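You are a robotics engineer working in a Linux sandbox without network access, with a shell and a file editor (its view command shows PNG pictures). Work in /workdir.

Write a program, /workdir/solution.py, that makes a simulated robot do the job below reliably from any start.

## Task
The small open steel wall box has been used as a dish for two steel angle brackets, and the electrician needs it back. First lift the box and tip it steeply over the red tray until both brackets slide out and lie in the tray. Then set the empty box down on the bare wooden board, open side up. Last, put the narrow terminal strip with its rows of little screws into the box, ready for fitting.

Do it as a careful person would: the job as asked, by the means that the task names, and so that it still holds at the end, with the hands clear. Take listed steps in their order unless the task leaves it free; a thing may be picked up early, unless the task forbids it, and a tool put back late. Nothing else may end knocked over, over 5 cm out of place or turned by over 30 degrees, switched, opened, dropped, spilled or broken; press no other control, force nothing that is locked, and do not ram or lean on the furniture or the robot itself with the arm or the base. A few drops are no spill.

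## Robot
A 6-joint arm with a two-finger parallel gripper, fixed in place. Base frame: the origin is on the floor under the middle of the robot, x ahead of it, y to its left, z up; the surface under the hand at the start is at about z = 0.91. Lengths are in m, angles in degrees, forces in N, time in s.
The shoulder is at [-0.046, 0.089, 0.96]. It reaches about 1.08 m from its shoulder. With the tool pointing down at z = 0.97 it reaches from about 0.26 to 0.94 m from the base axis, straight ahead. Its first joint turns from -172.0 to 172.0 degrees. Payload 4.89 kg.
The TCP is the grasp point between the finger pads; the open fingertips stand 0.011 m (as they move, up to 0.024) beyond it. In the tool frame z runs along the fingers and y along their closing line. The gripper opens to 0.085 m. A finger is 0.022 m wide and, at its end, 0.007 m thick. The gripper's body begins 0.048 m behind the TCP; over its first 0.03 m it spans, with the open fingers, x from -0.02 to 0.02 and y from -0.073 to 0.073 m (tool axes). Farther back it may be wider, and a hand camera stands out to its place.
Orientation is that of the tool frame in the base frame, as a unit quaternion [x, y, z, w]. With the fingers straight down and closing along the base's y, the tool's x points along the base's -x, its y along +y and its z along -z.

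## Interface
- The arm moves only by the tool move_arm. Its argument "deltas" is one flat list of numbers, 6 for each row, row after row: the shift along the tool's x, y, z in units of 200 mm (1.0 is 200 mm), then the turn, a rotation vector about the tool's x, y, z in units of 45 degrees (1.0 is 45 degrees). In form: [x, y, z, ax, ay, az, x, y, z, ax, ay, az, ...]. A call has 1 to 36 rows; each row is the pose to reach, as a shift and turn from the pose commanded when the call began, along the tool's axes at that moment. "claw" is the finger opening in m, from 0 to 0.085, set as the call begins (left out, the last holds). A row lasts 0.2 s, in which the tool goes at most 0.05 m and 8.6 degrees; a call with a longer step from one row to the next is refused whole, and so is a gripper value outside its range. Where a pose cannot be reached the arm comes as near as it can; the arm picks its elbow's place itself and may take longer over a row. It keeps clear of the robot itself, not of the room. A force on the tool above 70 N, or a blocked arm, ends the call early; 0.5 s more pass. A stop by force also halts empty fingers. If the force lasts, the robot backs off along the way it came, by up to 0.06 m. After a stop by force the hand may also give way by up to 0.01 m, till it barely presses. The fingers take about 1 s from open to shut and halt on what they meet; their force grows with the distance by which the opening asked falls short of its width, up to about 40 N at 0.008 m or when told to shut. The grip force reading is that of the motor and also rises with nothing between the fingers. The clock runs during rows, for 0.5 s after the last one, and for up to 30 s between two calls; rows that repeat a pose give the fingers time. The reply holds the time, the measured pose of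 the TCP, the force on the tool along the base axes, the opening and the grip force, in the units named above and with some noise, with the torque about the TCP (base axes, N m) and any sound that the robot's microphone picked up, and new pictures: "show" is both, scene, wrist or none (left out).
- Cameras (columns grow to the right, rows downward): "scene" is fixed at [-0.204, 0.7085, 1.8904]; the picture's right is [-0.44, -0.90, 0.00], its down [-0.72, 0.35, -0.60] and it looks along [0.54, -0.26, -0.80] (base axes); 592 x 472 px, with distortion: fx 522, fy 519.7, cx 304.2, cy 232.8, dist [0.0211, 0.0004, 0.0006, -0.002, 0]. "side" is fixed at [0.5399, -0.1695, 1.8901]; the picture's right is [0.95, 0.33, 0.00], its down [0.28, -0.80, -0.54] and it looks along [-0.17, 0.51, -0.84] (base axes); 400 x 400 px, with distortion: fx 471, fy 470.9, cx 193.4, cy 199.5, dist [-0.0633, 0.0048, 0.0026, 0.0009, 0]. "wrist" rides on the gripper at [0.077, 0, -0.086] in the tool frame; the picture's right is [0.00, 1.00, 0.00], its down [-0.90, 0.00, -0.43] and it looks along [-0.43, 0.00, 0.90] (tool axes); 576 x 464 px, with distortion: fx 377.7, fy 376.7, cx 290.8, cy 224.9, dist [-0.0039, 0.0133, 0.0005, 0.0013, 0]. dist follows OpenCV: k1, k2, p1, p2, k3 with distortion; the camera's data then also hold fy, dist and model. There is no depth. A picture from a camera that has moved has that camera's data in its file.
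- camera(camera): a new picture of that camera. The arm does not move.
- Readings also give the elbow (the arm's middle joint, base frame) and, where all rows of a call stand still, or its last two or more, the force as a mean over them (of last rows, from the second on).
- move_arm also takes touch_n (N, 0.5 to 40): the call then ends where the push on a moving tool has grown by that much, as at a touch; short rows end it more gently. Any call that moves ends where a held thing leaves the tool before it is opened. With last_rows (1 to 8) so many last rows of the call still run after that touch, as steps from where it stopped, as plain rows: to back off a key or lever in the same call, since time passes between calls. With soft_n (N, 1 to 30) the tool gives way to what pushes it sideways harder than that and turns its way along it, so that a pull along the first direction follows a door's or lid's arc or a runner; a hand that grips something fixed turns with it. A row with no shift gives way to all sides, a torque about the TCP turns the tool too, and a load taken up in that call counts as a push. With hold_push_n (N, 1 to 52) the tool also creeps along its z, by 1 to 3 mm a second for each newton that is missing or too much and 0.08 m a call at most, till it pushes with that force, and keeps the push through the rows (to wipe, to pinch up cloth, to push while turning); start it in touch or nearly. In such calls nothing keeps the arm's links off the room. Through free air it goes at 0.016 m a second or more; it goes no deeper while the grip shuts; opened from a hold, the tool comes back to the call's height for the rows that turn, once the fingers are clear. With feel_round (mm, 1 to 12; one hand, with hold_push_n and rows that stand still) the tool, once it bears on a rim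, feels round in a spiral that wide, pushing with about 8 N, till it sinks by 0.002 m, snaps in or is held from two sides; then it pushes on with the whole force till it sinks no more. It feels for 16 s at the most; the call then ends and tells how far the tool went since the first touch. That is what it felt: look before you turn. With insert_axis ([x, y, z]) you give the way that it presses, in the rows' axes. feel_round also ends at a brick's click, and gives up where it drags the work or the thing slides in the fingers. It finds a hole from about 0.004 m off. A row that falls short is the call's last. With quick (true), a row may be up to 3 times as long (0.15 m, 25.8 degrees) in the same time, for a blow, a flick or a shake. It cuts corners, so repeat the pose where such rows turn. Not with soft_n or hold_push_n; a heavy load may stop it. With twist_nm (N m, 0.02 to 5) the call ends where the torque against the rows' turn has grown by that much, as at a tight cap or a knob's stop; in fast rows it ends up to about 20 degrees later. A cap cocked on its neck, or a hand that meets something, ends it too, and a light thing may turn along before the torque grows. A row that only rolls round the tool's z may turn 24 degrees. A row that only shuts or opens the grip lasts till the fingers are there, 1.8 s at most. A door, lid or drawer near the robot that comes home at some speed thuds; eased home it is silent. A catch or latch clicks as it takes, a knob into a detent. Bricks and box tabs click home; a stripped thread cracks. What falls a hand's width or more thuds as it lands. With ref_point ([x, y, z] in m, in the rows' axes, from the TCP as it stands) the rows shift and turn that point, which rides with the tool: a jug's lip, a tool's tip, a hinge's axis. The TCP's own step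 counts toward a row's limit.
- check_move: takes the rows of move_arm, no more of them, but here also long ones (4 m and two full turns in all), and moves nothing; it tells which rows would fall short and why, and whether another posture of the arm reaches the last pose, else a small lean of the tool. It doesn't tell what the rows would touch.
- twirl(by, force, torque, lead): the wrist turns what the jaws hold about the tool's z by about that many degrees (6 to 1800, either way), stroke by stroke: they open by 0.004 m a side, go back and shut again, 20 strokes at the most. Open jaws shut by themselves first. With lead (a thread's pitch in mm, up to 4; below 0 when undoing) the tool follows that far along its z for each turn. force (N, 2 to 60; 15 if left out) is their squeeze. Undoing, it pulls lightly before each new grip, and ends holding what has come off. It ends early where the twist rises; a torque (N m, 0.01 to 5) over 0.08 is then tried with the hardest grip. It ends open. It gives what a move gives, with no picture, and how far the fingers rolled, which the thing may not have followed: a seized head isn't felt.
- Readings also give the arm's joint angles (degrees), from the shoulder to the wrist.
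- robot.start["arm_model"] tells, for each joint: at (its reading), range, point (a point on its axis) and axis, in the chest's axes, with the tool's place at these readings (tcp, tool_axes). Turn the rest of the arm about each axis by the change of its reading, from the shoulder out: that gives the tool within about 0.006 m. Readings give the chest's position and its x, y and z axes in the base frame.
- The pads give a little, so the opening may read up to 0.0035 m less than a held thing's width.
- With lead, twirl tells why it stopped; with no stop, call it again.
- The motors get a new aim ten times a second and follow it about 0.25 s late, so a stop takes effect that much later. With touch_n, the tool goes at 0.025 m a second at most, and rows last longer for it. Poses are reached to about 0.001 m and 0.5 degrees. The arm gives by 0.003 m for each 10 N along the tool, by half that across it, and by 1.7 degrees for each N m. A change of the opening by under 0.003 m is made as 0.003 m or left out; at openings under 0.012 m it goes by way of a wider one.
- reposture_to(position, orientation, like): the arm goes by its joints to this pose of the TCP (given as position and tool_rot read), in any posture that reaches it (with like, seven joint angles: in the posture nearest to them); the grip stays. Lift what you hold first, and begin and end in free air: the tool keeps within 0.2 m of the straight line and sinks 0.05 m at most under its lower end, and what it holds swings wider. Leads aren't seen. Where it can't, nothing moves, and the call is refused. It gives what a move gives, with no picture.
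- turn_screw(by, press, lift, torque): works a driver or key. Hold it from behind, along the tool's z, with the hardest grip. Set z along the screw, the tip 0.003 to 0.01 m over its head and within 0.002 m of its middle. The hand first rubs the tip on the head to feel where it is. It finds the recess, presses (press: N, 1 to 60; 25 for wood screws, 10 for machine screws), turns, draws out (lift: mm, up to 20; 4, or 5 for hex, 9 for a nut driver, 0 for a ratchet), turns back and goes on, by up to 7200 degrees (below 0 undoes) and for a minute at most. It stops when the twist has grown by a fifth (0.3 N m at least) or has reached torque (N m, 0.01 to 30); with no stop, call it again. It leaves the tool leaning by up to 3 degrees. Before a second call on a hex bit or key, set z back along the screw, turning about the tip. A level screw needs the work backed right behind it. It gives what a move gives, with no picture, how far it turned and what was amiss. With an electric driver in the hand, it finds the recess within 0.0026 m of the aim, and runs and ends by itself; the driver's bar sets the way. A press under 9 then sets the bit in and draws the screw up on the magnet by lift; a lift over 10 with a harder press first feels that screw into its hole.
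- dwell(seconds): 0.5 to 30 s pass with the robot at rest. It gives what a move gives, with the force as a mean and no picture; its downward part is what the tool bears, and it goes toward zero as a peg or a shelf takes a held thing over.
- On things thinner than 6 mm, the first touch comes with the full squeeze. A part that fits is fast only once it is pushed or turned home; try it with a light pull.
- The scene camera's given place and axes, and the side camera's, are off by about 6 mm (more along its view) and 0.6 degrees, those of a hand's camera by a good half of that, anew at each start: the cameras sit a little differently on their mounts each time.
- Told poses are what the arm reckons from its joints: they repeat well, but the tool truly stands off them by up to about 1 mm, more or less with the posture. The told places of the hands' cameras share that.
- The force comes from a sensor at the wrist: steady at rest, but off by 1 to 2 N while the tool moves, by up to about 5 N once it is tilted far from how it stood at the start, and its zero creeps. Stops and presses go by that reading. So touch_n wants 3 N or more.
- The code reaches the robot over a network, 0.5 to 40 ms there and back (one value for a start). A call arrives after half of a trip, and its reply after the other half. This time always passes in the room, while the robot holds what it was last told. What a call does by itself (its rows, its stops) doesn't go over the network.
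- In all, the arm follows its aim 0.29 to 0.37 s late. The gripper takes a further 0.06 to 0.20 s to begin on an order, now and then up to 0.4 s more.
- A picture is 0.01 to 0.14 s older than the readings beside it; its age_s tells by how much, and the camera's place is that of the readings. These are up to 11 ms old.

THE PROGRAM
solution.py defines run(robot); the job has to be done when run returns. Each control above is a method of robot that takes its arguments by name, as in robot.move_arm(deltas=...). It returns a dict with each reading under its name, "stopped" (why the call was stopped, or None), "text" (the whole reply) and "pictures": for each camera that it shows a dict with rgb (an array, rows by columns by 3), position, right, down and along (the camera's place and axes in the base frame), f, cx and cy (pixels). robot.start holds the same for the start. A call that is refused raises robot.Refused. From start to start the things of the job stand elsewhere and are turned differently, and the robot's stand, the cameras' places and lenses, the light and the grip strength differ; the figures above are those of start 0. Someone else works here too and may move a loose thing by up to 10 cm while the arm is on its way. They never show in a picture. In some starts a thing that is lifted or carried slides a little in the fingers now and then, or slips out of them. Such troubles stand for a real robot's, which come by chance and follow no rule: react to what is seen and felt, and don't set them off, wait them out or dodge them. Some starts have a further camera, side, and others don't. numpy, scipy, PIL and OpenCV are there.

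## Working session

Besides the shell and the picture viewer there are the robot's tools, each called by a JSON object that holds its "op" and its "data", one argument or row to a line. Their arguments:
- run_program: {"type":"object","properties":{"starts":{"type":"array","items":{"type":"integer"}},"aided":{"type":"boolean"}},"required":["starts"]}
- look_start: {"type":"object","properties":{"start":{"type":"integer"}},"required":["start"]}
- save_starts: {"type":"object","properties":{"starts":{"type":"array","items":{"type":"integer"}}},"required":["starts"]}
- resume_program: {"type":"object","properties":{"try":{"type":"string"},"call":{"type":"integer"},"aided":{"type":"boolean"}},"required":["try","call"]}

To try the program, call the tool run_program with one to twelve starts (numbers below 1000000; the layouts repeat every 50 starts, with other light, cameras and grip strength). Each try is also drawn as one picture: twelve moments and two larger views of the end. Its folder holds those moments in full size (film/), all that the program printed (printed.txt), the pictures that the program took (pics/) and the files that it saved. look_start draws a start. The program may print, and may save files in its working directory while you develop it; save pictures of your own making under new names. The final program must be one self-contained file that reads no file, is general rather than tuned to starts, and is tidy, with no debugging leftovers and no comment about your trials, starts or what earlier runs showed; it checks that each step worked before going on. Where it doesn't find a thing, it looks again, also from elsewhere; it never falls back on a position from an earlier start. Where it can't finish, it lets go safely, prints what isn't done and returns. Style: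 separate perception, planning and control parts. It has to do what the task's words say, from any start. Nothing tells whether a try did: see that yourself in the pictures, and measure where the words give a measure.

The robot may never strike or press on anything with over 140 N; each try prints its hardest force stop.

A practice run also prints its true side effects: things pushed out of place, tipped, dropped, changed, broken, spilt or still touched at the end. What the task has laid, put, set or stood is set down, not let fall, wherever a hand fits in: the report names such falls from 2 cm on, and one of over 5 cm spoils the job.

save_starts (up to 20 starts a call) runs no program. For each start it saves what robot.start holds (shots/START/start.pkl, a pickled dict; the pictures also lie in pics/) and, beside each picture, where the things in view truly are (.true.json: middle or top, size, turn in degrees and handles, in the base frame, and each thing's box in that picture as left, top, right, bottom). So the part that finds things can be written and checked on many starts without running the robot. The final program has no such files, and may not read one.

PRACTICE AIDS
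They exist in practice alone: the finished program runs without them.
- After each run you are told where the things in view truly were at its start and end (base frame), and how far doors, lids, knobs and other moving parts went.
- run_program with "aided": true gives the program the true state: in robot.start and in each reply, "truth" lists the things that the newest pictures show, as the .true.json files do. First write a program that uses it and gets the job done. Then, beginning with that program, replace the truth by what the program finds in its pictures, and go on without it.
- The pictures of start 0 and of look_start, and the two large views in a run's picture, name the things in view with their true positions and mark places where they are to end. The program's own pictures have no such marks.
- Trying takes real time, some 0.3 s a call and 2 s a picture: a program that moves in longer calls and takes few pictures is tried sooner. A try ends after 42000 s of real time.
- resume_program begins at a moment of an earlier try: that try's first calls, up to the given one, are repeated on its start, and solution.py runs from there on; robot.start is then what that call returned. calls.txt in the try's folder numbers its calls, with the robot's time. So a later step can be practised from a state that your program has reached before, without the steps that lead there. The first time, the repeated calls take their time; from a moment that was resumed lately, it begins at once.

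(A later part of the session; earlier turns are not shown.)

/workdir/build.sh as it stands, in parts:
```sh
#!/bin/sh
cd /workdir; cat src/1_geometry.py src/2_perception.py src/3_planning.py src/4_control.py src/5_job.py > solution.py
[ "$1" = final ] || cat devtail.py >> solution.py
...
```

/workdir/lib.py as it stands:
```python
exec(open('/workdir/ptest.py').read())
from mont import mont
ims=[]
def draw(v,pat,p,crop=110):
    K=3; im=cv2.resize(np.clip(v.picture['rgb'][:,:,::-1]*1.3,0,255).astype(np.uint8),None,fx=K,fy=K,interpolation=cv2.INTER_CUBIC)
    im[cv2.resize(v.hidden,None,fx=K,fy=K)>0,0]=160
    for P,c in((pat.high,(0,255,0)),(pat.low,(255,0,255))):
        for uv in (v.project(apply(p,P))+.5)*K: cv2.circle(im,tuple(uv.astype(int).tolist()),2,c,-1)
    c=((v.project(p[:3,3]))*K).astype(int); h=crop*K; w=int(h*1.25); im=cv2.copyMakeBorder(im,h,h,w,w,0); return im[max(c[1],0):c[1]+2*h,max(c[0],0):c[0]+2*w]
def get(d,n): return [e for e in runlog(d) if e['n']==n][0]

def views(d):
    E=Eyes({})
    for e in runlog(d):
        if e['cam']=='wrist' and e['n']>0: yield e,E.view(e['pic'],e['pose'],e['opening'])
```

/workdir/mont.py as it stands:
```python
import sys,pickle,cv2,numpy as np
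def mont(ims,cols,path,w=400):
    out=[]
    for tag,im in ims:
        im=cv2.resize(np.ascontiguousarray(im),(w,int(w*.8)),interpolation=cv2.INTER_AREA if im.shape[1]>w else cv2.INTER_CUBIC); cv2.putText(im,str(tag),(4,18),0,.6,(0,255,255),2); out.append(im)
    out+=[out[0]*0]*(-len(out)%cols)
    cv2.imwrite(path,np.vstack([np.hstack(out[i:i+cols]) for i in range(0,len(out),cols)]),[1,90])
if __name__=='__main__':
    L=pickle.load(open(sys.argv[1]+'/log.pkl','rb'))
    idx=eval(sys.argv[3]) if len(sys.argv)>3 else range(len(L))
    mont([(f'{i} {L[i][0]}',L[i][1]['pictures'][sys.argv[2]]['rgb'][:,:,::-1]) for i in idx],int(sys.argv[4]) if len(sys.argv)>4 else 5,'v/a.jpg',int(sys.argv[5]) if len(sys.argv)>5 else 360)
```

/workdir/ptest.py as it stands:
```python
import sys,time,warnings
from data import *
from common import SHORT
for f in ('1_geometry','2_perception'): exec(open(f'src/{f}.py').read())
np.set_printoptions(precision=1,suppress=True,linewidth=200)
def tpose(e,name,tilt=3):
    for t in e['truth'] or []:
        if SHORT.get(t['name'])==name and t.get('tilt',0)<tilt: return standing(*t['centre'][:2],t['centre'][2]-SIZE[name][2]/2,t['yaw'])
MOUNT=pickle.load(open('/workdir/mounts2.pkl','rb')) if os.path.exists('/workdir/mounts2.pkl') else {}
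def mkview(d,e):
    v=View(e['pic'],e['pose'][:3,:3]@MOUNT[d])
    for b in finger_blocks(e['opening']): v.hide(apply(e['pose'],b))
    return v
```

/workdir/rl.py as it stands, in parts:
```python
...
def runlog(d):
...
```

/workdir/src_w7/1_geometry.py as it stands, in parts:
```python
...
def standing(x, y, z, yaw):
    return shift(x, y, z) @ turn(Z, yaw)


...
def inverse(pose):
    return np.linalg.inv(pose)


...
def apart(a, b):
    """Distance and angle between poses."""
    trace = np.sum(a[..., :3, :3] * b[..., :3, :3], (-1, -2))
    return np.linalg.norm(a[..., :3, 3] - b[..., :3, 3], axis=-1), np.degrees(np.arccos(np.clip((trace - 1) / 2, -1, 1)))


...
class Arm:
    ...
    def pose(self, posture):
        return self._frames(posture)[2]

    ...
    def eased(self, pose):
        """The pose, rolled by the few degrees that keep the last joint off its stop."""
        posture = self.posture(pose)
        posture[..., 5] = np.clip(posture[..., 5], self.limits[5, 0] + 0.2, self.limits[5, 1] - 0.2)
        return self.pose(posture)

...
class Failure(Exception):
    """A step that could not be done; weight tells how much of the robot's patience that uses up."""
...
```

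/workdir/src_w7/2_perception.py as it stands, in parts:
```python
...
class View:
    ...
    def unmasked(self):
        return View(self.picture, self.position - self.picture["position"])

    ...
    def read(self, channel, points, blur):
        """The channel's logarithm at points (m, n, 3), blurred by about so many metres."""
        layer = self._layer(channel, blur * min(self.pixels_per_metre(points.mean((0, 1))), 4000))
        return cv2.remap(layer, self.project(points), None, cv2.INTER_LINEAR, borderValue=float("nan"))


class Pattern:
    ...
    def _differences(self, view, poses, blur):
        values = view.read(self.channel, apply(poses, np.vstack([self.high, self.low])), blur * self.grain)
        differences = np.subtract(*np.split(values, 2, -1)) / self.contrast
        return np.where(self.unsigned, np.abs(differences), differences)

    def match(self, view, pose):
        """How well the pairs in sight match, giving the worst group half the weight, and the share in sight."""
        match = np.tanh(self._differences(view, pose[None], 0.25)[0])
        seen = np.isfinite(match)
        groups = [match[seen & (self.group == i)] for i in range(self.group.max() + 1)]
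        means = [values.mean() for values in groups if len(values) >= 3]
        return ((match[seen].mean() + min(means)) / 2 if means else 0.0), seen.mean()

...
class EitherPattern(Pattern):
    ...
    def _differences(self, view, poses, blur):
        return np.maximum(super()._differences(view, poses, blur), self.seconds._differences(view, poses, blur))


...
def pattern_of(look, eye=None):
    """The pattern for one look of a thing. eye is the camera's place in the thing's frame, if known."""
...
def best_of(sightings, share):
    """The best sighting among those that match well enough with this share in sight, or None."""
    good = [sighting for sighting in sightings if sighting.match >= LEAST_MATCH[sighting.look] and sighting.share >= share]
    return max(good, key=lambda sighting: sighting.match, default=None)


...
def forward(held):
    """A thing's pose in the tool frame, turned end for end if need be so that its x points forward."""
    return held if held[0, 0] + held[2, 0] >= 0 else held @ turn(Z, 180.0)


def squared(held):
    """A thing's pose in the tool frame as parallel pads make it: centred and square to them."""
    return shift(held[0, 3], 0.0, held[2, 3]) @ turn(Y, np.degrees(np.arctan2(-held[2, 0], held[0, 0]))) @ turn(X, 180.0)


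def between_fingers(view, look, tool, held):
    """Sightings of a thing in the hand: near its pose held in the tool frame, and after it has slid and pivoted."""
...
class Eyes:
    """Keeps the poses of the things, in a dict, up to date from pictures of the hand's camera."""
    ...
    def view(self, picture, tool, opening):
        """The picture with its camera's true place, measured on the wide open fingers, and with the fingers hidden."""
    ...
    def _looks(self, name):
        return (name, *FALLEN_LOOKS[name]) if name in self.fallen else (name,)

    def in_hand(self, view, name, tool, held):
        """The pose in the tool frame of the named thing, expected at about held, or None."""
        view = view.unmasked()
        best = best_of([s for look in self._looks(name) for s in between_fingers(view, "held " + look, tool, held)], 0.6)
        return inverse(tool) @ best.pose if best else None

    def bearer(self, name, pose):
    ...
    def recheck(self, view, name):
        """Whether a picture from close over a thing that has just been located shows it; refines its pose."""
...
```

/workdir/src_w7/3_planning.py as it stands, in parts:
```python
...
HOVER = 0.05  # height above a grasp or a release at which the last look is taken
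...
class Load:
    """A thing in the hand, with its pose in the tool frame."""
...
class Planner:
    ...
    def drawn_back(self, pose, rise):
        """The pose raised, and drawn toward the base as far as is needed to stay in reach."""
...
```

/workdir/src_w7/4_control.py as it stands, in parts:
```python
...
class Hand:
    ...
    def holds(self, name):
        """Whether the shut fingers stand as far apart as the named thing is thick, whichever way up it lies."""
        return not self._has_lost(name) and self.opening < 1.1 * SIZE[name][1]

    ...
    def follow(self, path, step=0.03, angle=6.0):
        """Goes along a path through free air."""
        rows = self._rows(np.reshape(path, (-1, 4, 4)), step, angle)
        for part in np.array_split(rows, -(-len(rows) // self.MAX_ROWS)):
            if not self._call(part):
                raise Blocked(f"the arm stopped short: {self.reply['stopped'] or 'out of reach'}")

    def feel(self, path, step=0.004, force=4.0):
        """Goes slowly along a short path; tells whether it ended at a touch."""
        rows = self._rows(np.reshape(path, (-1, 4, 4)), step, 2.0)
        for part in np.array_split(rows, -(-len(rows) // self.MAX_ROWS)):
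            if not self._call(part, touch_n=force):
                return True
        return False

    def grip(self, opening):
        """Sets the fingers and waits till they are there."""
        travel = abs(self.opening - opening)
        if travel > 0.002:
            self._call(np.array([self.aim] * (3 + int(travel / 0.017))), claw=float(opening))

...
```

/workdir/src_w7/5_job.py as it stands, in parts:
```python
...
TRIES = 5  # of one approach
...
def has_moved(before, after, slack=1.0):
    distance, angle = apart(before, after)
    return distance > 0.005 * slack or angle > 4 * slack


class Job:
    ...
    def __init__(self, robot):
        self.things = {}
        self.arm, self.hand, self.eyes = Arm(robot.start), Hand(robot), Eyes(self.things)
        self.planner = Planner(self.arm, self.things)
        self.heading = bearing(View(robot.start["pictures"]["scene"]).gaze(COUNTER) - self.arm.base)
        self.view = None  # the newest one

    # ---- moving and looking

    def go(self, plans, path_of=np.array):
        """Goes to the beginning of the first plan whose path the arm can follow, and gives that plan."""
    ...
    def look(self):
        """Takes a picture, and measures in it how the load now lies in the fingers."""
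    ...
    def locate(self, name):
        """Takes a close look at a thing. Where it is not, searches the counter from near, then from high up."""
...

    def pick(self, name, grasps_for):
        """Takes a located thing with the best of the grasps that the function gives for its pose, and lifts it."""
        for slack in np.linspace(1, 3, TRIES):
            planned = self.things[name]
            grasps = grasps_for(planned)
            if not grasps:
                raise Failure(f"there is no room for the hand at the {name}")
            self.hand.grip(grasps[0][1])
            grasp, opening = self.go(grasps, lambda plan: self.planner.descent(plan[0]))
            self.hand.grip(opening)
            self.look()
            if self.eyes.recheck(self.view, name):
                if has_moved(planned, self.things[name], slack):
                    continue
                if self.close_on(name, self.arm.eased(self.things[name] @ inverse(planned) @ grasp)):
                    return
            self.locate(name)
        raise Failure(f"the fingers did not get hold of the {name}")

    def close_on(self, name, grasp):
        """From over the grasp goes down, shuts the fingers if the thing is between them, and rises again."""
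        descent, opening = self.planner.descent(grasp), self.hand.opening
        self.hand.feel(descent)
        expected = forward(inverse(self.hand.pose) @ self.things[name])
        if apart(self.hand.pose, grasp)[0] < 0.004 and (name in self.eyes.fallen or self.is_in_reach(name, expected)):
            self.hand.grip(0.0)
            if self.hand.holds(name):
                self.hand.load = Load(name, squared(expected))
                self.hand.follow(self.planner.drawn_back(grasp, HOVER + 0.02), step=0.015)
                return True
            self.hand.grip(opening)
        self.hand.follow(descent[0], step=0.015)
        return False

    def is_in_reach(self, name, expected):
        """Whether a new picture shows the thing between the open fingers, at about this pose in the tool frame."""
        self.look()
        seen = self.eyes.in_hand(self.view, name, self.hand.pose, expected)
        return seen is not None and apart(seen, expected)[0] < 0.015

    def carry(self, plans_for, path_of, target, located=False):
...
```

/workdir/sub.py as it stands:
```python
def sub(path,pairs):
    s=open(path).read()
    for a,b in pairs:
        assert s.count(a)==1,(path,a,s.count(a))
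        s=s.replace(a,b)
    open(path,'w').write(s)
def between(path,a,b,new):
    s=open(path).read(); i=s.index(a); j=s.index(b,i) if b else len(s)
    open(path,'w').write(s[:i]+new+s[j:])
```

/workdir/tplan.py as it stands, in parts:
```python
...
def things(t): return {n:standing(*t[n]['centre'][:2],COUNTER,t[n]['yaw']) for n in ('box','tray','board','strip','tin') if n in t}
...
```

{"op": "run_program", "data": {
  "starts": [190,191,192,193,194,195,196,197,198,199,202,203]
}}

```text
start 190: the program ran to its end; ended at 174 s after 103 calls; force stops 0; side effects: none; picture: runs/036_start190/film.png
truly, at the start (base frame, m): double back box middle [0.496, 0.537, 0.926], turned 45.0 degrees; odds tray middle [0.519, 0.942, 0.94], turned 46.0 degrees; angle bracket middle [0.475, 0.515, 0.934], turned 45.0 degrees; angle bracket middle [0.517, 0.558, 0.934], turned 45.0 degrees; bare skirting sample middle [0.649, 0.777, 0.919], turned 145.0 degrees; terminal strip middle [0.526, 0.451, 0.918], turned 32.0 degrees
truly, at the end (base frame, m): double back box middle [0.648, 0.775, 0.944], turned 119.0 degrees; odds tray middle [0.519, 0.941, 0.94], turned 46.0 degrees; angle bracket middle [0.479, 0.837, 0.934], turned -53.0 degrees; angle bracket middle [0.494, 0.892, 0.915], turned 29.0 degrees; bare skirting sample middle [0.649, 0.777, 0.919], turned 145.0 degrees; terminal strip middle [0.647, 0.773, 0.94], turned 115.0 degrees; far top drawer middle [0.497, 0.686, 0.759], slid to 0.0 (shut 0.0, open 0.42); tin of flux middle [0.729, 0.501, 0.932], turned 45.0 degrees
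truly, parts that move: far top drawer slides from 0 (shut) to 420 (open) mm: 0 at the start, 0 to 0 on the way, 0 at the end; far middle drawer slides from 0 (shut) to 420 (open) mm: 0 at the start, 0 to 0 on the way, 0 at the end
Setback while trying to tip the brackets into the tray: the box slipped out of the fingers.

start 191: the program ran to its end; ended at 192 s after 91 calls; force stops 0; side effects: none; picture: runs/036_start191/film.png
truly, at the start (base frame, m): double back box middle [0.391, 0.571, 0.926], turned 45.0 degrees; odds tray middle [0.436, 0.899, 0.94], turned 114.0 degrees; angle bracket middle [0.37, 0.549, 0.934], turned 45.0 degrees; angle bracket middle [0.412, 0.592, 0.934], turned 45.0 degrees; bare skirting sample middle [0.816, 0.648, 0.919], turned -50.0 degrees; terminal strip middle [0.49, 0.537, 0.918], turned 2.0 degrees
truly, at the end (base frame, m): double back box middle [0.804, 0.635, 0.944], turned 103.0 degrees; odds tray middle [0.436, 0.899, 0.94], turned 114.0 degrees; angle bracket middle [0.384, 0.897, 0.915], turned 44.0 degrees; angle bracket middle [0.452, 0.861, 0.934], turned 116.0 degrees; bare skirting sample middle [0.816, 0.648, 0.919], turned -50.0 degrees; terminal strip middle [0.803, 0.633, 0.94], turned -80.0 degrees; tin of flux middle [0.624, 0.535, 0.932], turned 45.0 degrees; far top drawer middle [0.497, 0.615, 0.759], slid to 0.0 (shut 0.0, open 0.42)
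truly, parts that move: far top drawer slides from 0 (shut) to 420 (open) mm: 0 at the start, 0 to 0 on the way, 0 at the end; far middle drawer slides from 0 (shut) to 420 (open) mm: 0 at the start, 0 to 0 on the way, 0 at the end; oven mode dial turns from 0 (shut) to 270 (open) degrees: 0 at the start, 0 to 0 on the way, 0 at the end
Setback while trying to lay the strip in the box: the strip slipped out of the fingers.

start 192: the program ran to its end; ended at 148 s after 84 calls; force stops 0; side effects: none; picture: runs/036_start192/film.png
truly, at the start (base frame, m): double back box middle [0.472, 0.56, 0.926], turned 45.0 degrees; odds tray middle [0.352, 0.668, 0.94], turned 38.0 degrees; angle bracket middle [0.451, 0.539, 0.934], turned 45.0 degrees; angle bracket middle [0.494, 0.581, 0.934], turned 45.0 degrees; bare skirting sample middle [0.83, 0.693, 0.919], turned 14.0 degrees; terminal strip middle [0.52, 0.402, 0.918], turned 81.0 degrees
truly, at the end (base frame, m): double back box middle [0.829, 0.693, 0.944], turned 13.0 degrees; odds tray middle [0.351, 0.668, 0.94], turned 38.0 degrees; angle bracket middle [0.313, 0.592, 0.915], turned 31.0 degrees; angle bracket middle [0.347, 0.626, 0.934], turned 177.0 degrees; bare skirting sample middle [0.83, 0.693, 0.919], turned 14.0 degrees; terminal strip middle [0.823, 0.692, 0.94], turned -167.0 degrees
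truly, parts that move: far top drawer slides from 0 (shut) to 420 (open) mm: 0 at the start, 0 to 0 on the way, 0 at the end; far middle drawer slides from 0 (shut) to 420 (open) mm: 0 at the start, 0 to 0 on the way, 0 at the end; oven mode dial turns from 0 (shut) to 270 (open) degrees: 0 at the start, 0 to 0 on the way, 0 at the end

start 193: the program ran to its end; ended at 641 s after 551 calls; force stops 0; side effects: none; picture: runs/036_start193/film.png
truly, at the start (base frame, m): double back box middle [0.494, 0.609, 0.926], turned 45.0 degrees; odds tray middle [0.311, 0.711, 0.94], turned 127.0 degrees; angle bracket middle [0.472, 0.588, 0.934], turned 45.0 degrees; angle bracket middle [0.515, 0.631, 0.934], turned 45.0 degrees; bare skirting sample middle [0.89, 0.632, 0.919], turned -17.0 degrees; terminal strip middle [0.535, 0.425, 0.918], turned -110.0 degrees
truly, at the end (base frame, m): double back box middle [0.494, 0.609, 0.926], turned 45.0 degrees; odds tray middle [0.311, 0.711, 0.94], turned 127.0 degrees; angle bracket middle [0.472, 0.588, 0.934], turned 45.0 degrees; angle bracket middle [0.515, 0.631, 0.934], turned 45.0 degrees; bare skirting sample middle [0.89, 0.632, 0.919], turned -17.0 degrees; terminal strip middle [0.535, 0.425, 0.918], turned -110.0 degrees; tin of flux middle [0.727, 0.574, 0.932], turned 45.0 degrees; far top drawer middle [0.603, 0.651, 0.759], slid to 0.0 (shut 0.0, open 0.42)
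truly, parts that move: far top drawer slides from 0 (shut) to 420 (open) mm: 0 at the start, 0 to 0 on the way, 0 at the end; far middle drawer slides from 0 (shut) to 420 (open) mm: 0 at the start, 0 to 0 on the way, 0 at the end
Setback while trying to tip the brackets into the tray: the fingers did not get hold of the box.
Setback while trying to tip the brackets into the tray: the fingers did not get hold of the box.
Setback while trying to tip the brackets into the tray: the fingers did not get hold of the box.
Setback while trying to tip the brackets into the tray: the fingers did not get hold of the box.
Setback while trying to tip the brackets into the tray: the fingers did not get hold of the box.
Setback while trying to tip the brackets into the tray: the fingers did not get hold of the box.
Setback while trying to tip the brackets into the tray: the fingers did not get hold of the box.
Setback while trying to tip the brackets into the tray: the fingers did not get hold of the box.
Setback while trying to tip the brackets into the tray: the fingers did not get hold of the box.
Setback while trying to tip the brackets into the tray: the fingers did not get hold of the box.
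Not done: tip the brackets into the tray; stand the box on the board; lay the strip in the box; make sure of the brackets in the tray

start 194: the program ran to its end; ended at 113 s after 67 calls; force stops 0; side effects: none; picture: runs/036_start194/film.png
truly, at the start (base frame, m): double back box middle [0.545, 0.658, 0.926], turned 45.0 degrees; odds tray middle [0.425, 0.952, 0.94], turned -147.0 degrees; angle bracket middle [0.524, 0.637, 0.934], turned 45.0 degrees; angle bracket middle [0.567, 0.679, 0.934], turned 45.0 degrees; bare skirting sample middle [0.671, 0.818, 0.919], turned 75.0 degrees; terminal strip middle [0.649, 0.496, 0.918], turned 112.0 degrees
truly, at the end (base frame, m): double back box middle [0.671, 0.819, 0.944], turned 74.0 degrees; odds tray middle [0.425, 0.952, 0.94], turned -147.0 degrees; angle bracket middle [0.36, 0.904, 0.915], turned -72.0 degrees; angle bracket middle [0.404, 0.936, 0.915], turned 17.0 degrees; bare skirting sample middle [0.671, 0.818, 0.919], turned 75.0 degrees; terminal strip middle [0.671, 0.819, 0.94], turned 75.0 degrees; far top drawer middle [0.497, 0.686, 0.759], slid to 0.0 (shut 0.0, open 0.42)
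truly, parts that move: far top drawer slides from 0 (shut) to 420 (open) mm: 0 at the start, 0 to 0 on the way, 0 at the end; far middle drawer slides from 0 (shut) to 420 (open) mm: 0 at the start, 0 to 0 on the way, 0 at the end; oven mode dial turns from 0 (shut) to 270 (open) degrees: 0 at the start, 0 to 0 on the way, 0 at the end

start 195: the program ran to its end; ended at 206 s after 112 calls; force stops 0; side effects: none; picture: runs/036_start195/film.png
truly, at the start (base frame, m): double back box middle [0.46, 0.573, 0.926], turned 45.0 degrees; odds tray middle [0.403, 0.824, 0.94], turned -107.0 degrees; angle bracket middle [0.438, 0.552, 0.934], turned 45.0 degrees; angle bracket middle [0.481, 0.594, 0.934], turned 45.0 degrees; bare skirting sample middle [0.72, 0.682, 0.919], turned 131.0 degrees; terminal strip middle [0.515, 0.371, 0.918], turned 139.0 degrees
truly, at the end (base frame, m): double back box middle [0.712, 0.675, 0.944], turned -28.0 degrees; odds tray middle [0.403, 0.824, 0.94], turned -107.0 degrees; angle bracket middle [0.377, 0.733, 0.934], turned -17.0 degrees; angle bracket middle [0.359, 0.778, 0.916], turned 48.0 degrees; bare skirting sample middle [0.72, 0.682, 0.919], turned 132.0 degrees; terminal strip middle [0.71, 0.673, 0.94], turned 155.0 degrees; far top drawer middle [0.533, 0.651, 0.759], slid to 0.0 (shut 0.0, open 0.42)
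truly, parts that move: far top drawer slides from 0 (shut) to 420 (open) mm: 0 at the start, 0 to 0 on the way, 0 at the end; far middle drawer slides from 0 (shut) to 420 (open) mm: 0 at the start, 0 to 0 on the way, 0 at the end; oven mode dial turns from 0 (shut) to 270 (open) degrees: 0 at the start, 0 to 0 on the way, 0 at the end
Setback while trying to tip the brackets into the tray: the box slipped out of the fingers.
Setback while trying to lay the strip in the box: the strip slipped out of the fingers.
Setback while trying to lay the strip in the box: the strip slipped out of the fingers.

start 196: the program ran to its end; ended at 138 s after 77 calls; force stops 0; side effects: none; picture: runs/036_start196/film.png
truly, at the start (base frame, m): double back box middle [0.431, 0.602, 0.926], turned 45.0 degrees; odds tray middle [0.332, 0.8, 0.94], turned 135.0 degrees; angle bracket middle [0.41, 0.58, 0.934], turned 45.0 degrees; angle bracket middle [0.452, 0.623, 0.934], turned 45.0 degrees; bare skirting sample middle [0.538, 0.933, 0.919], turned -11.0 degrees; terminal strip middle [0.533, 0.498, 0.918], turned 14.0 degrees
truly, at the end (base frame, m): double back box middle [0.529, 0.917, 0.944], turned 21.0 degrees; odds tray middle [0.332, 0.8, 0.94], turned 135.0 degrees; angle bracket middle [0.271, 0.782, 0.915], turned 43.0 degrees; angle bracket middle [0.346, 0.791, 0.934], turned 153.0 degrees; bare skirting sample middle [0.538, 0.933, 0.919], turned -11.0 degrees; terminal strip middle [0.529, 0.917, 0.94], turned 27.0 degrees
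truly, parts that move: far middle drawer slides from 0 (shut) to 420 (open) mm: 0 at the start, 0 to 0 on the way, 0 at the end; oven mode dial turns from 0 (shut) to 270 (open) degrees: 0 at the start, 0 to 0 on the way, 0 at the end

start 197: the program ran to its end; ended at 289 s after 164 calls; force stops 0; side effects: none; picture: runs/036_start197/film.png
truly, at the start (base frame, m): double back box middle [0.465, 0.567, 0.926], turned 45.0 degrees; odds tray middle [0.336, 0.698, 0.94], turned 40.0 degrees; angle bracket middle [0.444, 0.546, 0.934], turned 45.0 degrees; angle bracket middle [0.486, 0.588, 0.934], turned 45.0 degrees; bare skirting sample middle [0.727, 0.768, 0.919], turned -156.0 degrees; terminal strip middle [0.472, 0.425, 0.918], turned -124.0 degrees
truly, at the end (base frame, m): double back box middle [0.726, 0.768, 0.944], turned 27.0 degrees; odds tray middle [0.334, 0.696, 0.94], turned 39.0 degrees; angle bracket middle [0.307, 0.648, 0.916], turned 89.0 degrees; angle bracket middle [0.336, 0.65, 0.934], turned -26.0 degrees; bare skirting sample middle [0.727, 0.768, 0.919], turned -155.0 degrees; terminal strip middle [0.725, 0.768, 0.94], turned 27.0 degrees
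truly, parts that move: far top drawer slides from 0 (shut) to 420 (open) mm: 0 at the start, 0 to 0 on the way, 0 at the end; far middle drawer slides from 0 (shut) to 420 (open) mm: 0 at the start, 0 to 0 on the way, 0 at the end; oven mode dial turns from 0 (shut) to 270 (open) degrees: 0 at the start, 0 to 0 on the way, 0 at the end
Setback while trying to tip the brackets into the tray: the box slipped out of the fingers.
Setback while trying to tip the brackets into the tray: the box slipped out of the fingers.
Setback while trying to tip the brackets into the tray: the box slipped out of the fingers.
Setback while trying to tip the brackets into the tray: the box slipped out of the fingers.
Setback while trying to lay the strip in the box: the strip slipped out of the fingers.

start 198: the program ran to its end; ended at 158 s after 93 calls; force stops 0; side effects: none; picture: runs/036_start198/film.png
truly, at the start (base frame, m): double back box middle [0.593, 0.08, 0.926], turned 0.0 degrees; odds tray middle [0.683, 0.388, 0.94], turned 120.0 degrees; angle bracket middle [0.563, 0.08, 0.934], turned 0.0 degrees; angle bracket middle [0.623, 0.08, 0.934], turned 0.0 degrees; bare skirting sample middle [0.887, -0.038, 0.919], turned -96.0 degrees; terminal strip middle [0.486, -0.124, 0.918], turned 11.0 degrees
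truly, at the end (base frame, m): double back box middle [0.876, -0.036, 0.944], turned 60.0 degrees; odds tray middle [0.683, 0.388, 0.94], turned 120.0 degrees; angle bracket middle [0.637, 0.406, 0.934], turned 142.0 degrees; angle bracket middle [0.683, 0.381, 0.915], turned -15.0 degrees; bare skirting sample middle [0.887, -0.038, 0.919], turned -96.0 degrees; terminal strip middle [0.876, -0.037, 0.94], turned 59.0 degrees; far top drawer middle [0.587, 0.133, 0.759], slid to 0.0 (shut 0.0, open 0.42)
truly, parts that move: far top drawer slides from 0 (shut) to 420 (open) mm: 0 at the start, 0 to 0 on the way, 0 at the end; far middle drawer slides from 0 (shut) to 420 (open) mm: 0 at the start, 0 to 0 on the way, 0 at the end; oven mode dial turns from 0 (shut) to 270 (open) degrees: 0 at the start, 0 to 0 on the way, 0 at the end
Setback while trying to tip the brackets into the tray: the box slipped out of the fingers.

start 199: the program ran to its end; ended at 165 s after 83 calls; force stops 0; side effects: none; picture: runs/036_start199/film.png
truly, at the start (base frame, m): double back box middle [0.338, 0.694, 0.926], turned 45.0 degrees; odds tray middle [0.239, 0.892, 0.94], turned 135.0 degrees; angle bracket middle [0.317, 0.673, 0.934], turned 45.0 degrees; angle bracket middle [0.359, 0.716, 0.934], turned 45.0 degrees; bare skirting sample middle [0.721, 0.747, 0.919], turned -101.0 degrees; terminal strip middle [0.572, 0.443, 0.918], turned -134.0 degrees
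truly, at the end (base frame, m): double back box middle [0.72, 0.747, 0.944], turned 80.0 degrees; odds tray middle [0.239, 0.892, 0.94], turned 135.0 degrees; angle bracket middle [0.193, 0.865, 0.934], turned -79.0 degrees; angle bracket middle [0.263, 0.871, 0.934], turned 146.0 degrees; bare skirting sample middle [0.721, 0.747, 0.919], turned -101.0 degrees; terminal strip middle [0.72, 0.746, 0.94], turned -101.0 degrees; tin of flux middle [0.571, 0.659, 0.932], turned 45.0 degrees
truly, parts that move: far top drawer slides from 0 (shut) to 420 (open) mm: 0 at the start, 0 to 0 on the way, 0 at the end; far middle drawer slides from 0 (shut) to 420 (open) mm: 0 at the start, 0 to 0 on the way, 0 at the end; oven mode dial turns from 0 (shut) to 270 (open) degrees: 0 at the start, 0 to 0 on the way, 0 at the end

start 202: the program ran to its end; ended at 138 s after 78 calls; force stops 0; side effects: none; picture: runs/036_start202/film.png
truly, at the start (base frame, m): double back box middle [0.45, 0.492, 0.926], turned 45.0 degrees; odds tray middle [0.494, 0.829, 0.94], turned 160.0 degrees; angle bracket middle [0.429, 0.471, 0.934], turned 45.0 degrees; angle bracket middle [0.471, 0.513, 0.934], turned 45.0 degrees; bare skirting sample middle [0.721, 0.664, 0.919], turned 26.0 degrees; terminal strip middle [0.568, 0.409, 0.918], turned -80.0 degrees
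truly, at the end (base frame, m): double back box middle [0.72, 0.664, 0.944], turned 26.0 degrees; odds tray middle [0.494, 0.828, 0.94], turned 160.0 degrees; angle bracket middle [0.472, 0.77, 0.915], turned 75.0 degrees; angle bracket middle [0.493, 0.813, 0.915], turned 105.0 degrees; bare skirting sample middle [0.721, 0.664, 0.919], turned 26.0 degrees; terminal strip middle [0.72, 0.664, 0.94], turned 26.0 degrees; far top drawer middle [0.533, 0.651, 0.759], slid to 0.0 (shut 0.0, open 0.42); tin of flux middle [0.683, 0.457, 0.932], turned 45.0 degrees
truly, parts that move: far top drawer slides from 0 (shut) to 420 (open) mm: 0 at the start, 0 to 0 on the way, 0 at the end; oven mode dial turns from 0 (shut) to 270 (open) degrees: 0 at the start, 0 to 0 on the way, 0 at the end; far middle drawer slides from 0 (shut) to 420 (open) mm: 0 at the start, 0 to 0 on the way, 0 at the end

start 203: the program ran to its end; ended at 153 s after 79 calls; force stops 0; side effects: none; picture: runs/036_start203/film.png
truly, at the start (base frame, m): double back box middle [0.483, 0.479, 0.926], turned 45.0 degrees; odds tray middle [0.291, 0.678, 0.94], turned 28.0 degrees; angle bracket middle [0.462, 0.457, 0.934], turned 45.0 degrees; angle bracket middle [0.504, 0.5, 0.934], turned 45.0 degrees; bare skirting sample middle [0.799, 0.737, 0.919], turned 130.0 degrees; terminal strip middle [0.675, 0.524, 0.918], turned -159.0 degrees
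truly, at the end (base frame, m): double back box middle [0.783, 0.721, 0.944], turned 95.0 degrees; odds tray middle [0.289, 0.676, 0.94], turned 28.0 degrees; angle bracket middle [0.225, 0.6, 0.934], turned -44.0 degrees; angle bracket middle [0.346, 0.635, 0.934], turned 130.0 degrees; bare skirting sample middle [0.799, 0.737, 0.919], turned 130.0 degrees; terminal strip middle [0.783, 0.721, 0.94], turned -88.0 degrees; far top drawer middle [0.497, 0.615, 0.759], slid to 0.0 (shut 0.0, open 0.42)
truly, parts that move: far top drawer slides from 0 (shut) to 420 (open) mm: 0 at the start, 0 to 0 on the way, 0 at the end; oven mode dial turns from 0 (shut) to 270 (open) degrees: 0 at the start, 0 to 0 on the way, 0 at the end; far middle drawer slides from 0 (shut) to 420 (open) mm: 0 at the start, 0 to 0 on the way, 0 at the end
```

```bash
cd /workdir && cmp solution.py runs/036_start193/solution.py && cp solution.py final_candidate2.py; head -60 runs/036_start193/calls.txt | cut -c1-200; ls runs/036_start193/pics | grep png | head -30 | tr '\n' ' '
```

```text
1 0.1 s check_move
2 5.8 s move_arm
3 5.8 s camera
4 7.9 s check_move
5 9.6 s move_arm
6 9.7 s camera
7 10.3 s check_move
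8 12.7 s move_arm
9 12.7 s camera
10 13.0 s check_move
11 16.9 s move_arm
12 16.9 s camera
13 17.1 s check_move
14 21.9 s move_arm
15 21.9 s camera
16 22.1 s check_move
17 24.2 s move_arm
18 24.2 s camera
19 24.7 s check_move
20 26.4 s move_arm
21 26.5 s camera
22 30.9 s move_arm
23 30.9 s camera
24 33.0 s move_arm
25 33.1 s check_move
26 34.8 s move_arm
27 34.8 s camera
28 35.2 s check_move
29 36.9 s move_arm
30 37.0 s camera
31 41.4 s move_arm
32 41.5 s camera
33 43.5 s move_arm
34 43.6 s check_move
35 45.3 s move_arm
36 45.4 s camera
37 45.7 s check_move
38 47.4 s move_arm
39 47.5 s camera
40 51.8 s move_arm
41 51.9 s camera
42 53.8 s move_arm
43 53.9 s check_move
44 55.6 s move_arm
45 55.7 s camera
46 56.0 s check_move
47 57.7 s move_arm
48 57.7 s camera
49 62.0 s move_arm
50 62.1 s camera
51 64.1 s move_arm
52 64.2 s check_move
53 65.9 s move_arm
54 65.9 s camera
55 66.2 s check_move
56 67.9 s move_arm
57 68.0 s camera
58 72.3 s move_arm
59 72.4 s camera
60 74.4 s move_arm
000_scene.png 000_side.png 000_wrist.png 004_wrist.png 007_wrist.png 011_wrist.png 014_wrist.png 018_wrist.png 021_wrist.png 024_wrist.png 027_wrist.png 031_wrist.png 035_wrist.png 037_wrist.png 042_wrist.png 045_wrist.png 048_wrist.png 052_wrist.png 056_wrist.png 058_wrist.png 063_wrist.png 066_wrist.png 069_wrist.png 073_wrist.png 077_wrist.png 080_wrist.png 084_wrist.png 087_wrist.png 090_wrist.png 094_wrist.png 
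```

View /workdir/runs/036_start193/film.png

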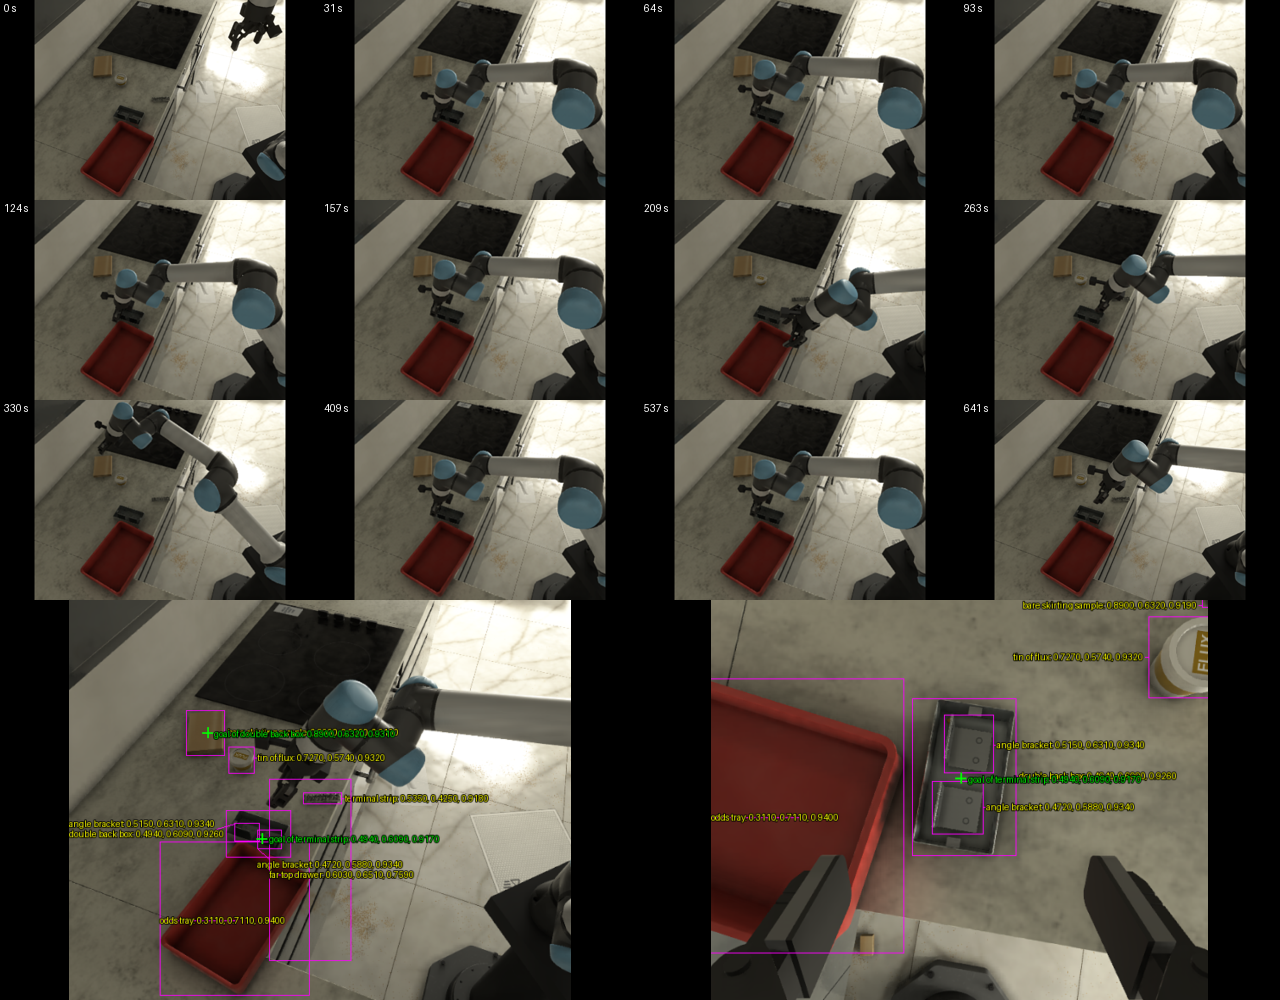

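```bash
cd /workdir && cat > t51.py <<'EOF'
exec(open('/workdir/lib.py').read())
import json,glob
def load(f):
    p=json.load(open(f[:-4]+'.json')); p={k:(np.array(v) if isinstance(v,list) else v) for k,v in p.items()}
    p['rgb']=cv2.imread(f)[:,:,::-1].copy(); return p
ref=[e for e in runlog('runs/035_start90') if e['cam']=='wrist'][0]
def campose(p):
    M=np.eye(4); M[:3,:3]=np.array([p['right'],p['down'],p['along']]).T; M[:3,3]=p['position']; return M
CAM=inverse(ref['pose'])@campose(ref['pic'])
def tool(p): return campose(p)@inverse(CAM)
if __name__=='__main__':
    E=Eyes({}); F=sorted(glob.glob('runs/036_start193/pics/*wrist.png'))[:12]
    box=standing(.494,.609,.91,45.)
    for f in F:
        p=load(f); T=tool(p); v=E.view(p,T,.085); held=forward(inverse(T)@box)
        s=f"{f[-13:]} z {T[2,3]:.3f} mounts {len(E.mount_errors)}"
        if T[2,3]<1.0:
            for g in between_fingers(v.unmasked(),'held box',T,held):
                pat=pattern_of('held box'); m=np.tanh(pat._differences(v.unmasked(),g.pose[None],.25)[0])
                s+=f" | {g.match:.2f} {g.share:.2f} d {apart(g.pose,T@held)[0]*1000:.1f} groups {[round(float(np.nanmean(m[pat.group==i])),2) for i in range(pat.group.max()+1)]}"
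            if T[2,3]<.97: ims.append((f[-13:],draw(v.unmasked(),pat,T@held,220)))
        print(s)
    cv2.imwrite('v/a.jpg',cv2.resize(ims[0][1],None,fx=.7,fy=.7))
EOF
python t51.py
```

```text
000_wrist.png z 1.353 mounts 1
004_wrist.png z 1.201 mounts 2
007_wrist.png z 1.183 mounts 3
011_wrist.png z 1.184 mounts 3
014_wrist.png z 1.082 mounts 4
018_wrist.png z 1.126 mounts 5
021_wrist.png z 1.063 mounts 6
024_wrist.png z 0.984 mounts 6 | 0.71 0.81 d 1.3 groups [1.0, 1.0, 0.85, 0.51, 0.99, 1.0] | 0.71 0.81 d 1.3 groups [1.0, 1.0, 0.85, 0.51, 0.99, 1.0]
027_wrist.png z 0.933 mounts 6 | 0.49 0.55 d 1.8 groups [0.99, 0.95, 0.5, 0.32, 0.76, 0.98] | 0.49 0.55 d 1.7 groups [0.99, 0.95, 0.5, 0.32, 0.76, 0.98]
031_wrist.png z 1.064 mounts 7
035_wrist.png z 0.983 mounts 7 | 0.68 0.81 d 1.6 groups [1.0, 1.0, 0.85, 0.47, 0.99, 0.99] | 0.68 0.81 d 1.6 groups [1.0, 1.0, 0.85, 0.47, 0.99, 0.99]
037_wrist.png z 0.934 mounts 7 | 0.48 0.55 d 3.4 groups [1.0, 0.85, 0.5, 0.32, 0.8, 0.98] | 0.48 0.55 d 3.4 groups [1.0, 0.85, 0.5, 0.32, 0.8, 0.98]
```

View /workdir/v/a.jpg

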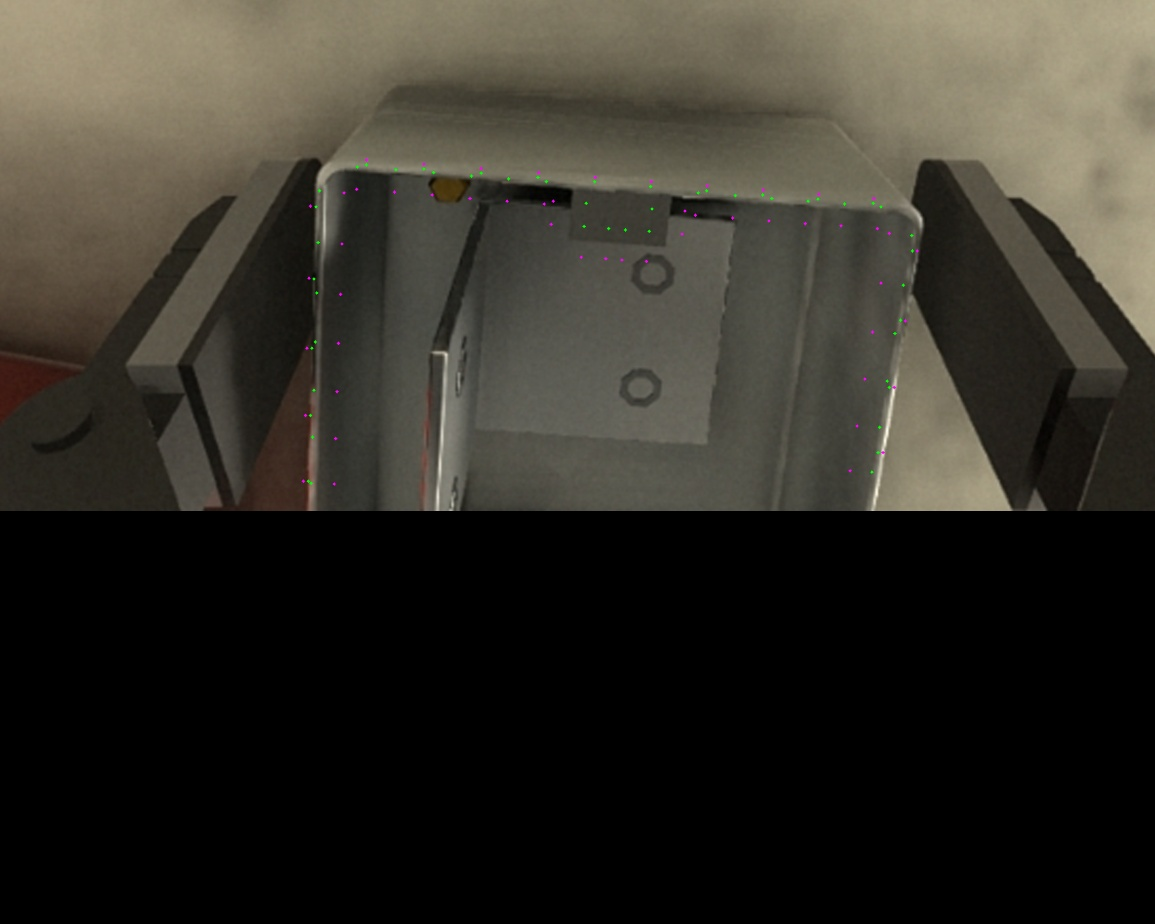

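```bash
cd /workdir && cat > /tmp/e3.py <<'EOF'
from sub import *
sub('src/2_perception.py',[
('''        view = view.unmasked()
        best = best_of([s for look in self._looks(name) for s in between_fingers(view, "held " + look, tool, held)], 0.6)
''','''        view = view.unmasked()
        share = np.clip(0.85 * pattern_of("held " + name).match(view, tool @ held)[1], 0.3, 0.6)
        best = best_of([s for look in self._looks(name) for s in between_fingers(view, "held " + look, tool, held)], share)
'''),
])
between('src/5_job.py','    def pick(self, name, grasps_for):','    def is_in_reach(self','''    def pick(self, name, grasps_for):
        """Takes a located thing with the best of the grasps that the function gives for its pose, and lifts it.

        After a miss at a thing that has stayed in its place, it goes on to other grasps and judges them by feel alone.
        """
        for slack in np.linspace(1, 3, TRIES):
            planned = self.things[name]
            grasps = grasps_for(planned)
            if not grasps:
                raise Failure(f"there is no room for the hand at the {name}")
            grasps = grasps[max(self.misses - 1, 0) % len(grasps):]
            self.hand.grip(grasps[0][1])
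            grasp, opening = self.go(grasps, lambda plan: self.planner.descent(plan[0]))
            self.hand.grip(opening)
            self.look()
            by_feel = self.misses > 0 or name in self.eyes.fallen
            if self.eyes.recheck(self.view, name) or self.misses > 1:
                if has_moved(planned, self.things[name], slack):
                    continue
                if self.close_on(name, self.arm.eased(self.things[name] @ inverse(planned) @ grasp), by_feel):
                    self.misses = 0
                    return
            self.locate(name)
            self.misses = 0 if has_moved(planned, self.things[name]) else self.misses + 1
        raise Failure(f"the fingers did not get hold of the {name}")

    def close_on(self, name, grasp, by_feel):
        """From over the grasp goes down, shuts the fingers if the thing is between them, and rises again."""
        descent, opening = self.planner.descent(grasp), self.hand.opening
        self.hand.feel(descent)
        expected = forward(inverse(self.hand.pose) @ self.things[name])
        if apart(self.hand.pose, grasp)[0] < 0.004 and (by_feel or self.is_in_reach(name, expected)):
            self.hand.grip(0.0)
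            if self.hand.holds(name):
                self.hand.load = Load(name, squared(expected))
                self.hand.follow(self.planner.drawn_back(grasp, HOVER + 0.02), step=0.015)
                return True
            self.hand.grip(opening)
        self.hand.follow(descent[0], step=0.015)
        return False

''')
sub('src/5_job.py',[("        self.view = None  # the newest one\n","        self.view = None  # the newest one\n        self.misses = 0  # grasps in a row that have failed at a thing that lay still\n")])
EOF
cat sub.py; PYTHONPATH=. python /tmp/e3.py && sed -n '/def pick/,/def carry/p' src/5_job.py; awk 'length>125' src/*.py; grep -n "close_on" devtail.py
```

```text
def sub(path,pairs):
    s=open(path).read()
    for a,b in pairs:
        assert s.count(a)==1,(path,a,s.count(a))
        s=s.replace(a,b)
    open(path,'w').write(s)
def between(path,a,b,new):
    s=open(path).read(); i=s.index(a); j=s.index(b,i) if b else len(s)
    open(path,'w').write(s[:i]+new+s[j:])
    def pick(self, name, grasps_for):
        """Takes a located thing with the best of the grasps that the function gives for its pose, and lifts it.

        After a miss at a thing that has stayed in its place, it goes on to other grasps and judges them by feel alone.
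        """
        for slack in np.linspace(1, 3, TRIES):
            planned = self.things[name]
            grasps = grasps_for(planned)
            if not grasps:
                raise Failure(f"there is no room for the hand at the {name}")
            grasps = grasps[max(self.misses - 1, 0) % len(grasps):]
            self.hand.grip(grasps[0][1])
            grasp, opening = self.go(grasps, lambda plan: self.planner.descent(plan[0]))
            self.hand.grip(opening)
            self.look()
            by_feel = self.misses > 0 or name in self.eyes.fallen
            if self.eyes.recheck(self.view, name) or self.misses > 1:
                if has_moved(planned, self.things[name], slack):
                    continue
                if self.close_on(name, self.arm.eased(self.things[name] @ inverse(planned) @ grasp), by_feel):
                    self.misses = 0
                    return
            self.locate(name)
            self.misses = 0 if has_moved(planned, self.things[name]) else self.misses + 1
        raise Failure(f"the fingers did not get hold of the {name}")

    def close_on(self, name, grasp, by_feel):
        """From over the grasp goes down, shuts the fingers if the thing is between them, and rises again."""
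        descent, opening = self.planner.descent(grasp), self.hand.opening
        self.hand.feel(descent)
        expected = forward(inverse(self.hand.pose) @ self.things[name])
        if apart(self.hand.pose, grasp)[0] < 0.004 and (by_feel or self.is_in_reach(name, expected)):
            self.hand.grip(0.0)
            if self.hand.holds(name):
                self.hand.load = Load(name, squared(expected))
                self.hand.follow(self.planner.drawn_back(grasp, HOVER + 0.02), step=0.015)
                return True
            self.hand.grip(opening)
        self.hand.follow(descent[0], step=0.015)
        return False

    def is_in_reach(self, name, expected):
        """Whether a new picture shows the thing between the open fingers, at about this pose in the tool frame."""
        self.look()
        seen = self.eyes.in_hand(self.view, name, self.hand.pose, expected)
        return seen is not None and apart(seen, expected)[0] < 0.015

    def carry(self, plans_for, path_of, target, located=False):
```

```bash
cd /workdir && PYTHONPATH=. python - <<'EOF'
from sub import *
sub('src/5_job.py',[("""            by_feel = self.misses > 0 or name in self.eyes.fallen
            if self.eyes.recheck(self.view, name) or self.misses > 1:
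                if has_moved(planned, self.things[name], slack):
                    continue
""","""            if self.eyes.recheck(self.view, name):
                if has_moved(planned, self.things[name], slack):
                    continue
                by_feel = self.misses > 0 or name in self.eyes.fallen
""")])
EOF
./build.sh; cat devtail.py | head -70
```

```text
import json as _json, sys as _sys, time as _time, traceback as _tb
class _Logged:
    def __init__(s,r):
        s.r=r; s.start=r.start; s.Refused=r.Refused; s.n=0; s.log=[]; s.f=open('trace.txt','w'); s.t=_time.process_time(); s.note('start',r.start,{},'')
    def note(s,name,rep,kw,tag):
        if name=='check_move':
            if 'fall short' in rep['text']: s.f.write(f"#{s.n} {tag} CHECK {rep['text'][:200]!r}\n")
        elif name=='camera': s.f.write(f"#{s.n} {tag} picture\n")
        else: s.f.write(f"#{s.n} {tag} t={rep.get('clock')} cpu={_time.process_time()-s.t:.0f} p={rep.get('position')} op={rep.get('opening')} F={rep.get('force')} { {k:v for k,v in kw.items() if k!='deltas'} or ''} {(rep.get('stopped') or '')[:60]} {rep.get('sound','')}\n")
        s.f.flush()
        s.log.append(dict(n=s.n,tag=tag,name=name,kw=kw,rep={k:v for k,v in rep.items() if k!='pictures'},cams=list(rep.get('pictures') or {})))
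        _json.dump(s.log,open('log.json','w'))
    def __getattr__(s,name):
        def f(**kw):
            tag='/'.join(x.name for x in _tb.extract_stack() if hasattr(Job,x.name) and x.name not in('run','look','look_from','__init__'))
            rep=getattr(s.r,name)(**kw); s.n+=1; s.note(name,rep,kw,tag); return rep
        return f
def run(robot):
    R=_Logged(robot); np.set_printoptions(precision=4,suppress=True,linewidth=200)
    def traced(cls,meth,show):
        orig=getattr(cls,meth)
        def f(*a,**k):
            r=orig(*a,**k); R.f.write('     '+meth+' '+show(r,*a,**k)+'\n'); return r
        setattr(cls,meth,f)
    P=lambda p:'None' if p is None else f"{p[:3,3]} yaw {yaw_of(p):.1f} tilt {tilt_of(p):.1f}"
    traced(Eyes,'find',lambda r,s,v,n,roughly=False:f"{n} {'rough ' if roughly else ''}{P(s.things[n]) if r else 'no'}")
    traced(Eyes,'recheck',lambda r,s,v,n:f"{n} {P(s.things[n]) if r else 'False'}")
    traced(Eyes,'confirm',lambda r,s,v,n:f"{n} {r}")
    traced(Eyes,'in_hand',lambda r,s,v,n,t,h:f"{n} {'None' if r is None else ((inverse(h)@r)[:3,3]*1000).round(1).tolist()+[round(float(apart(h,squared(r))[1]),1)]}")
    Job(R).run()
```

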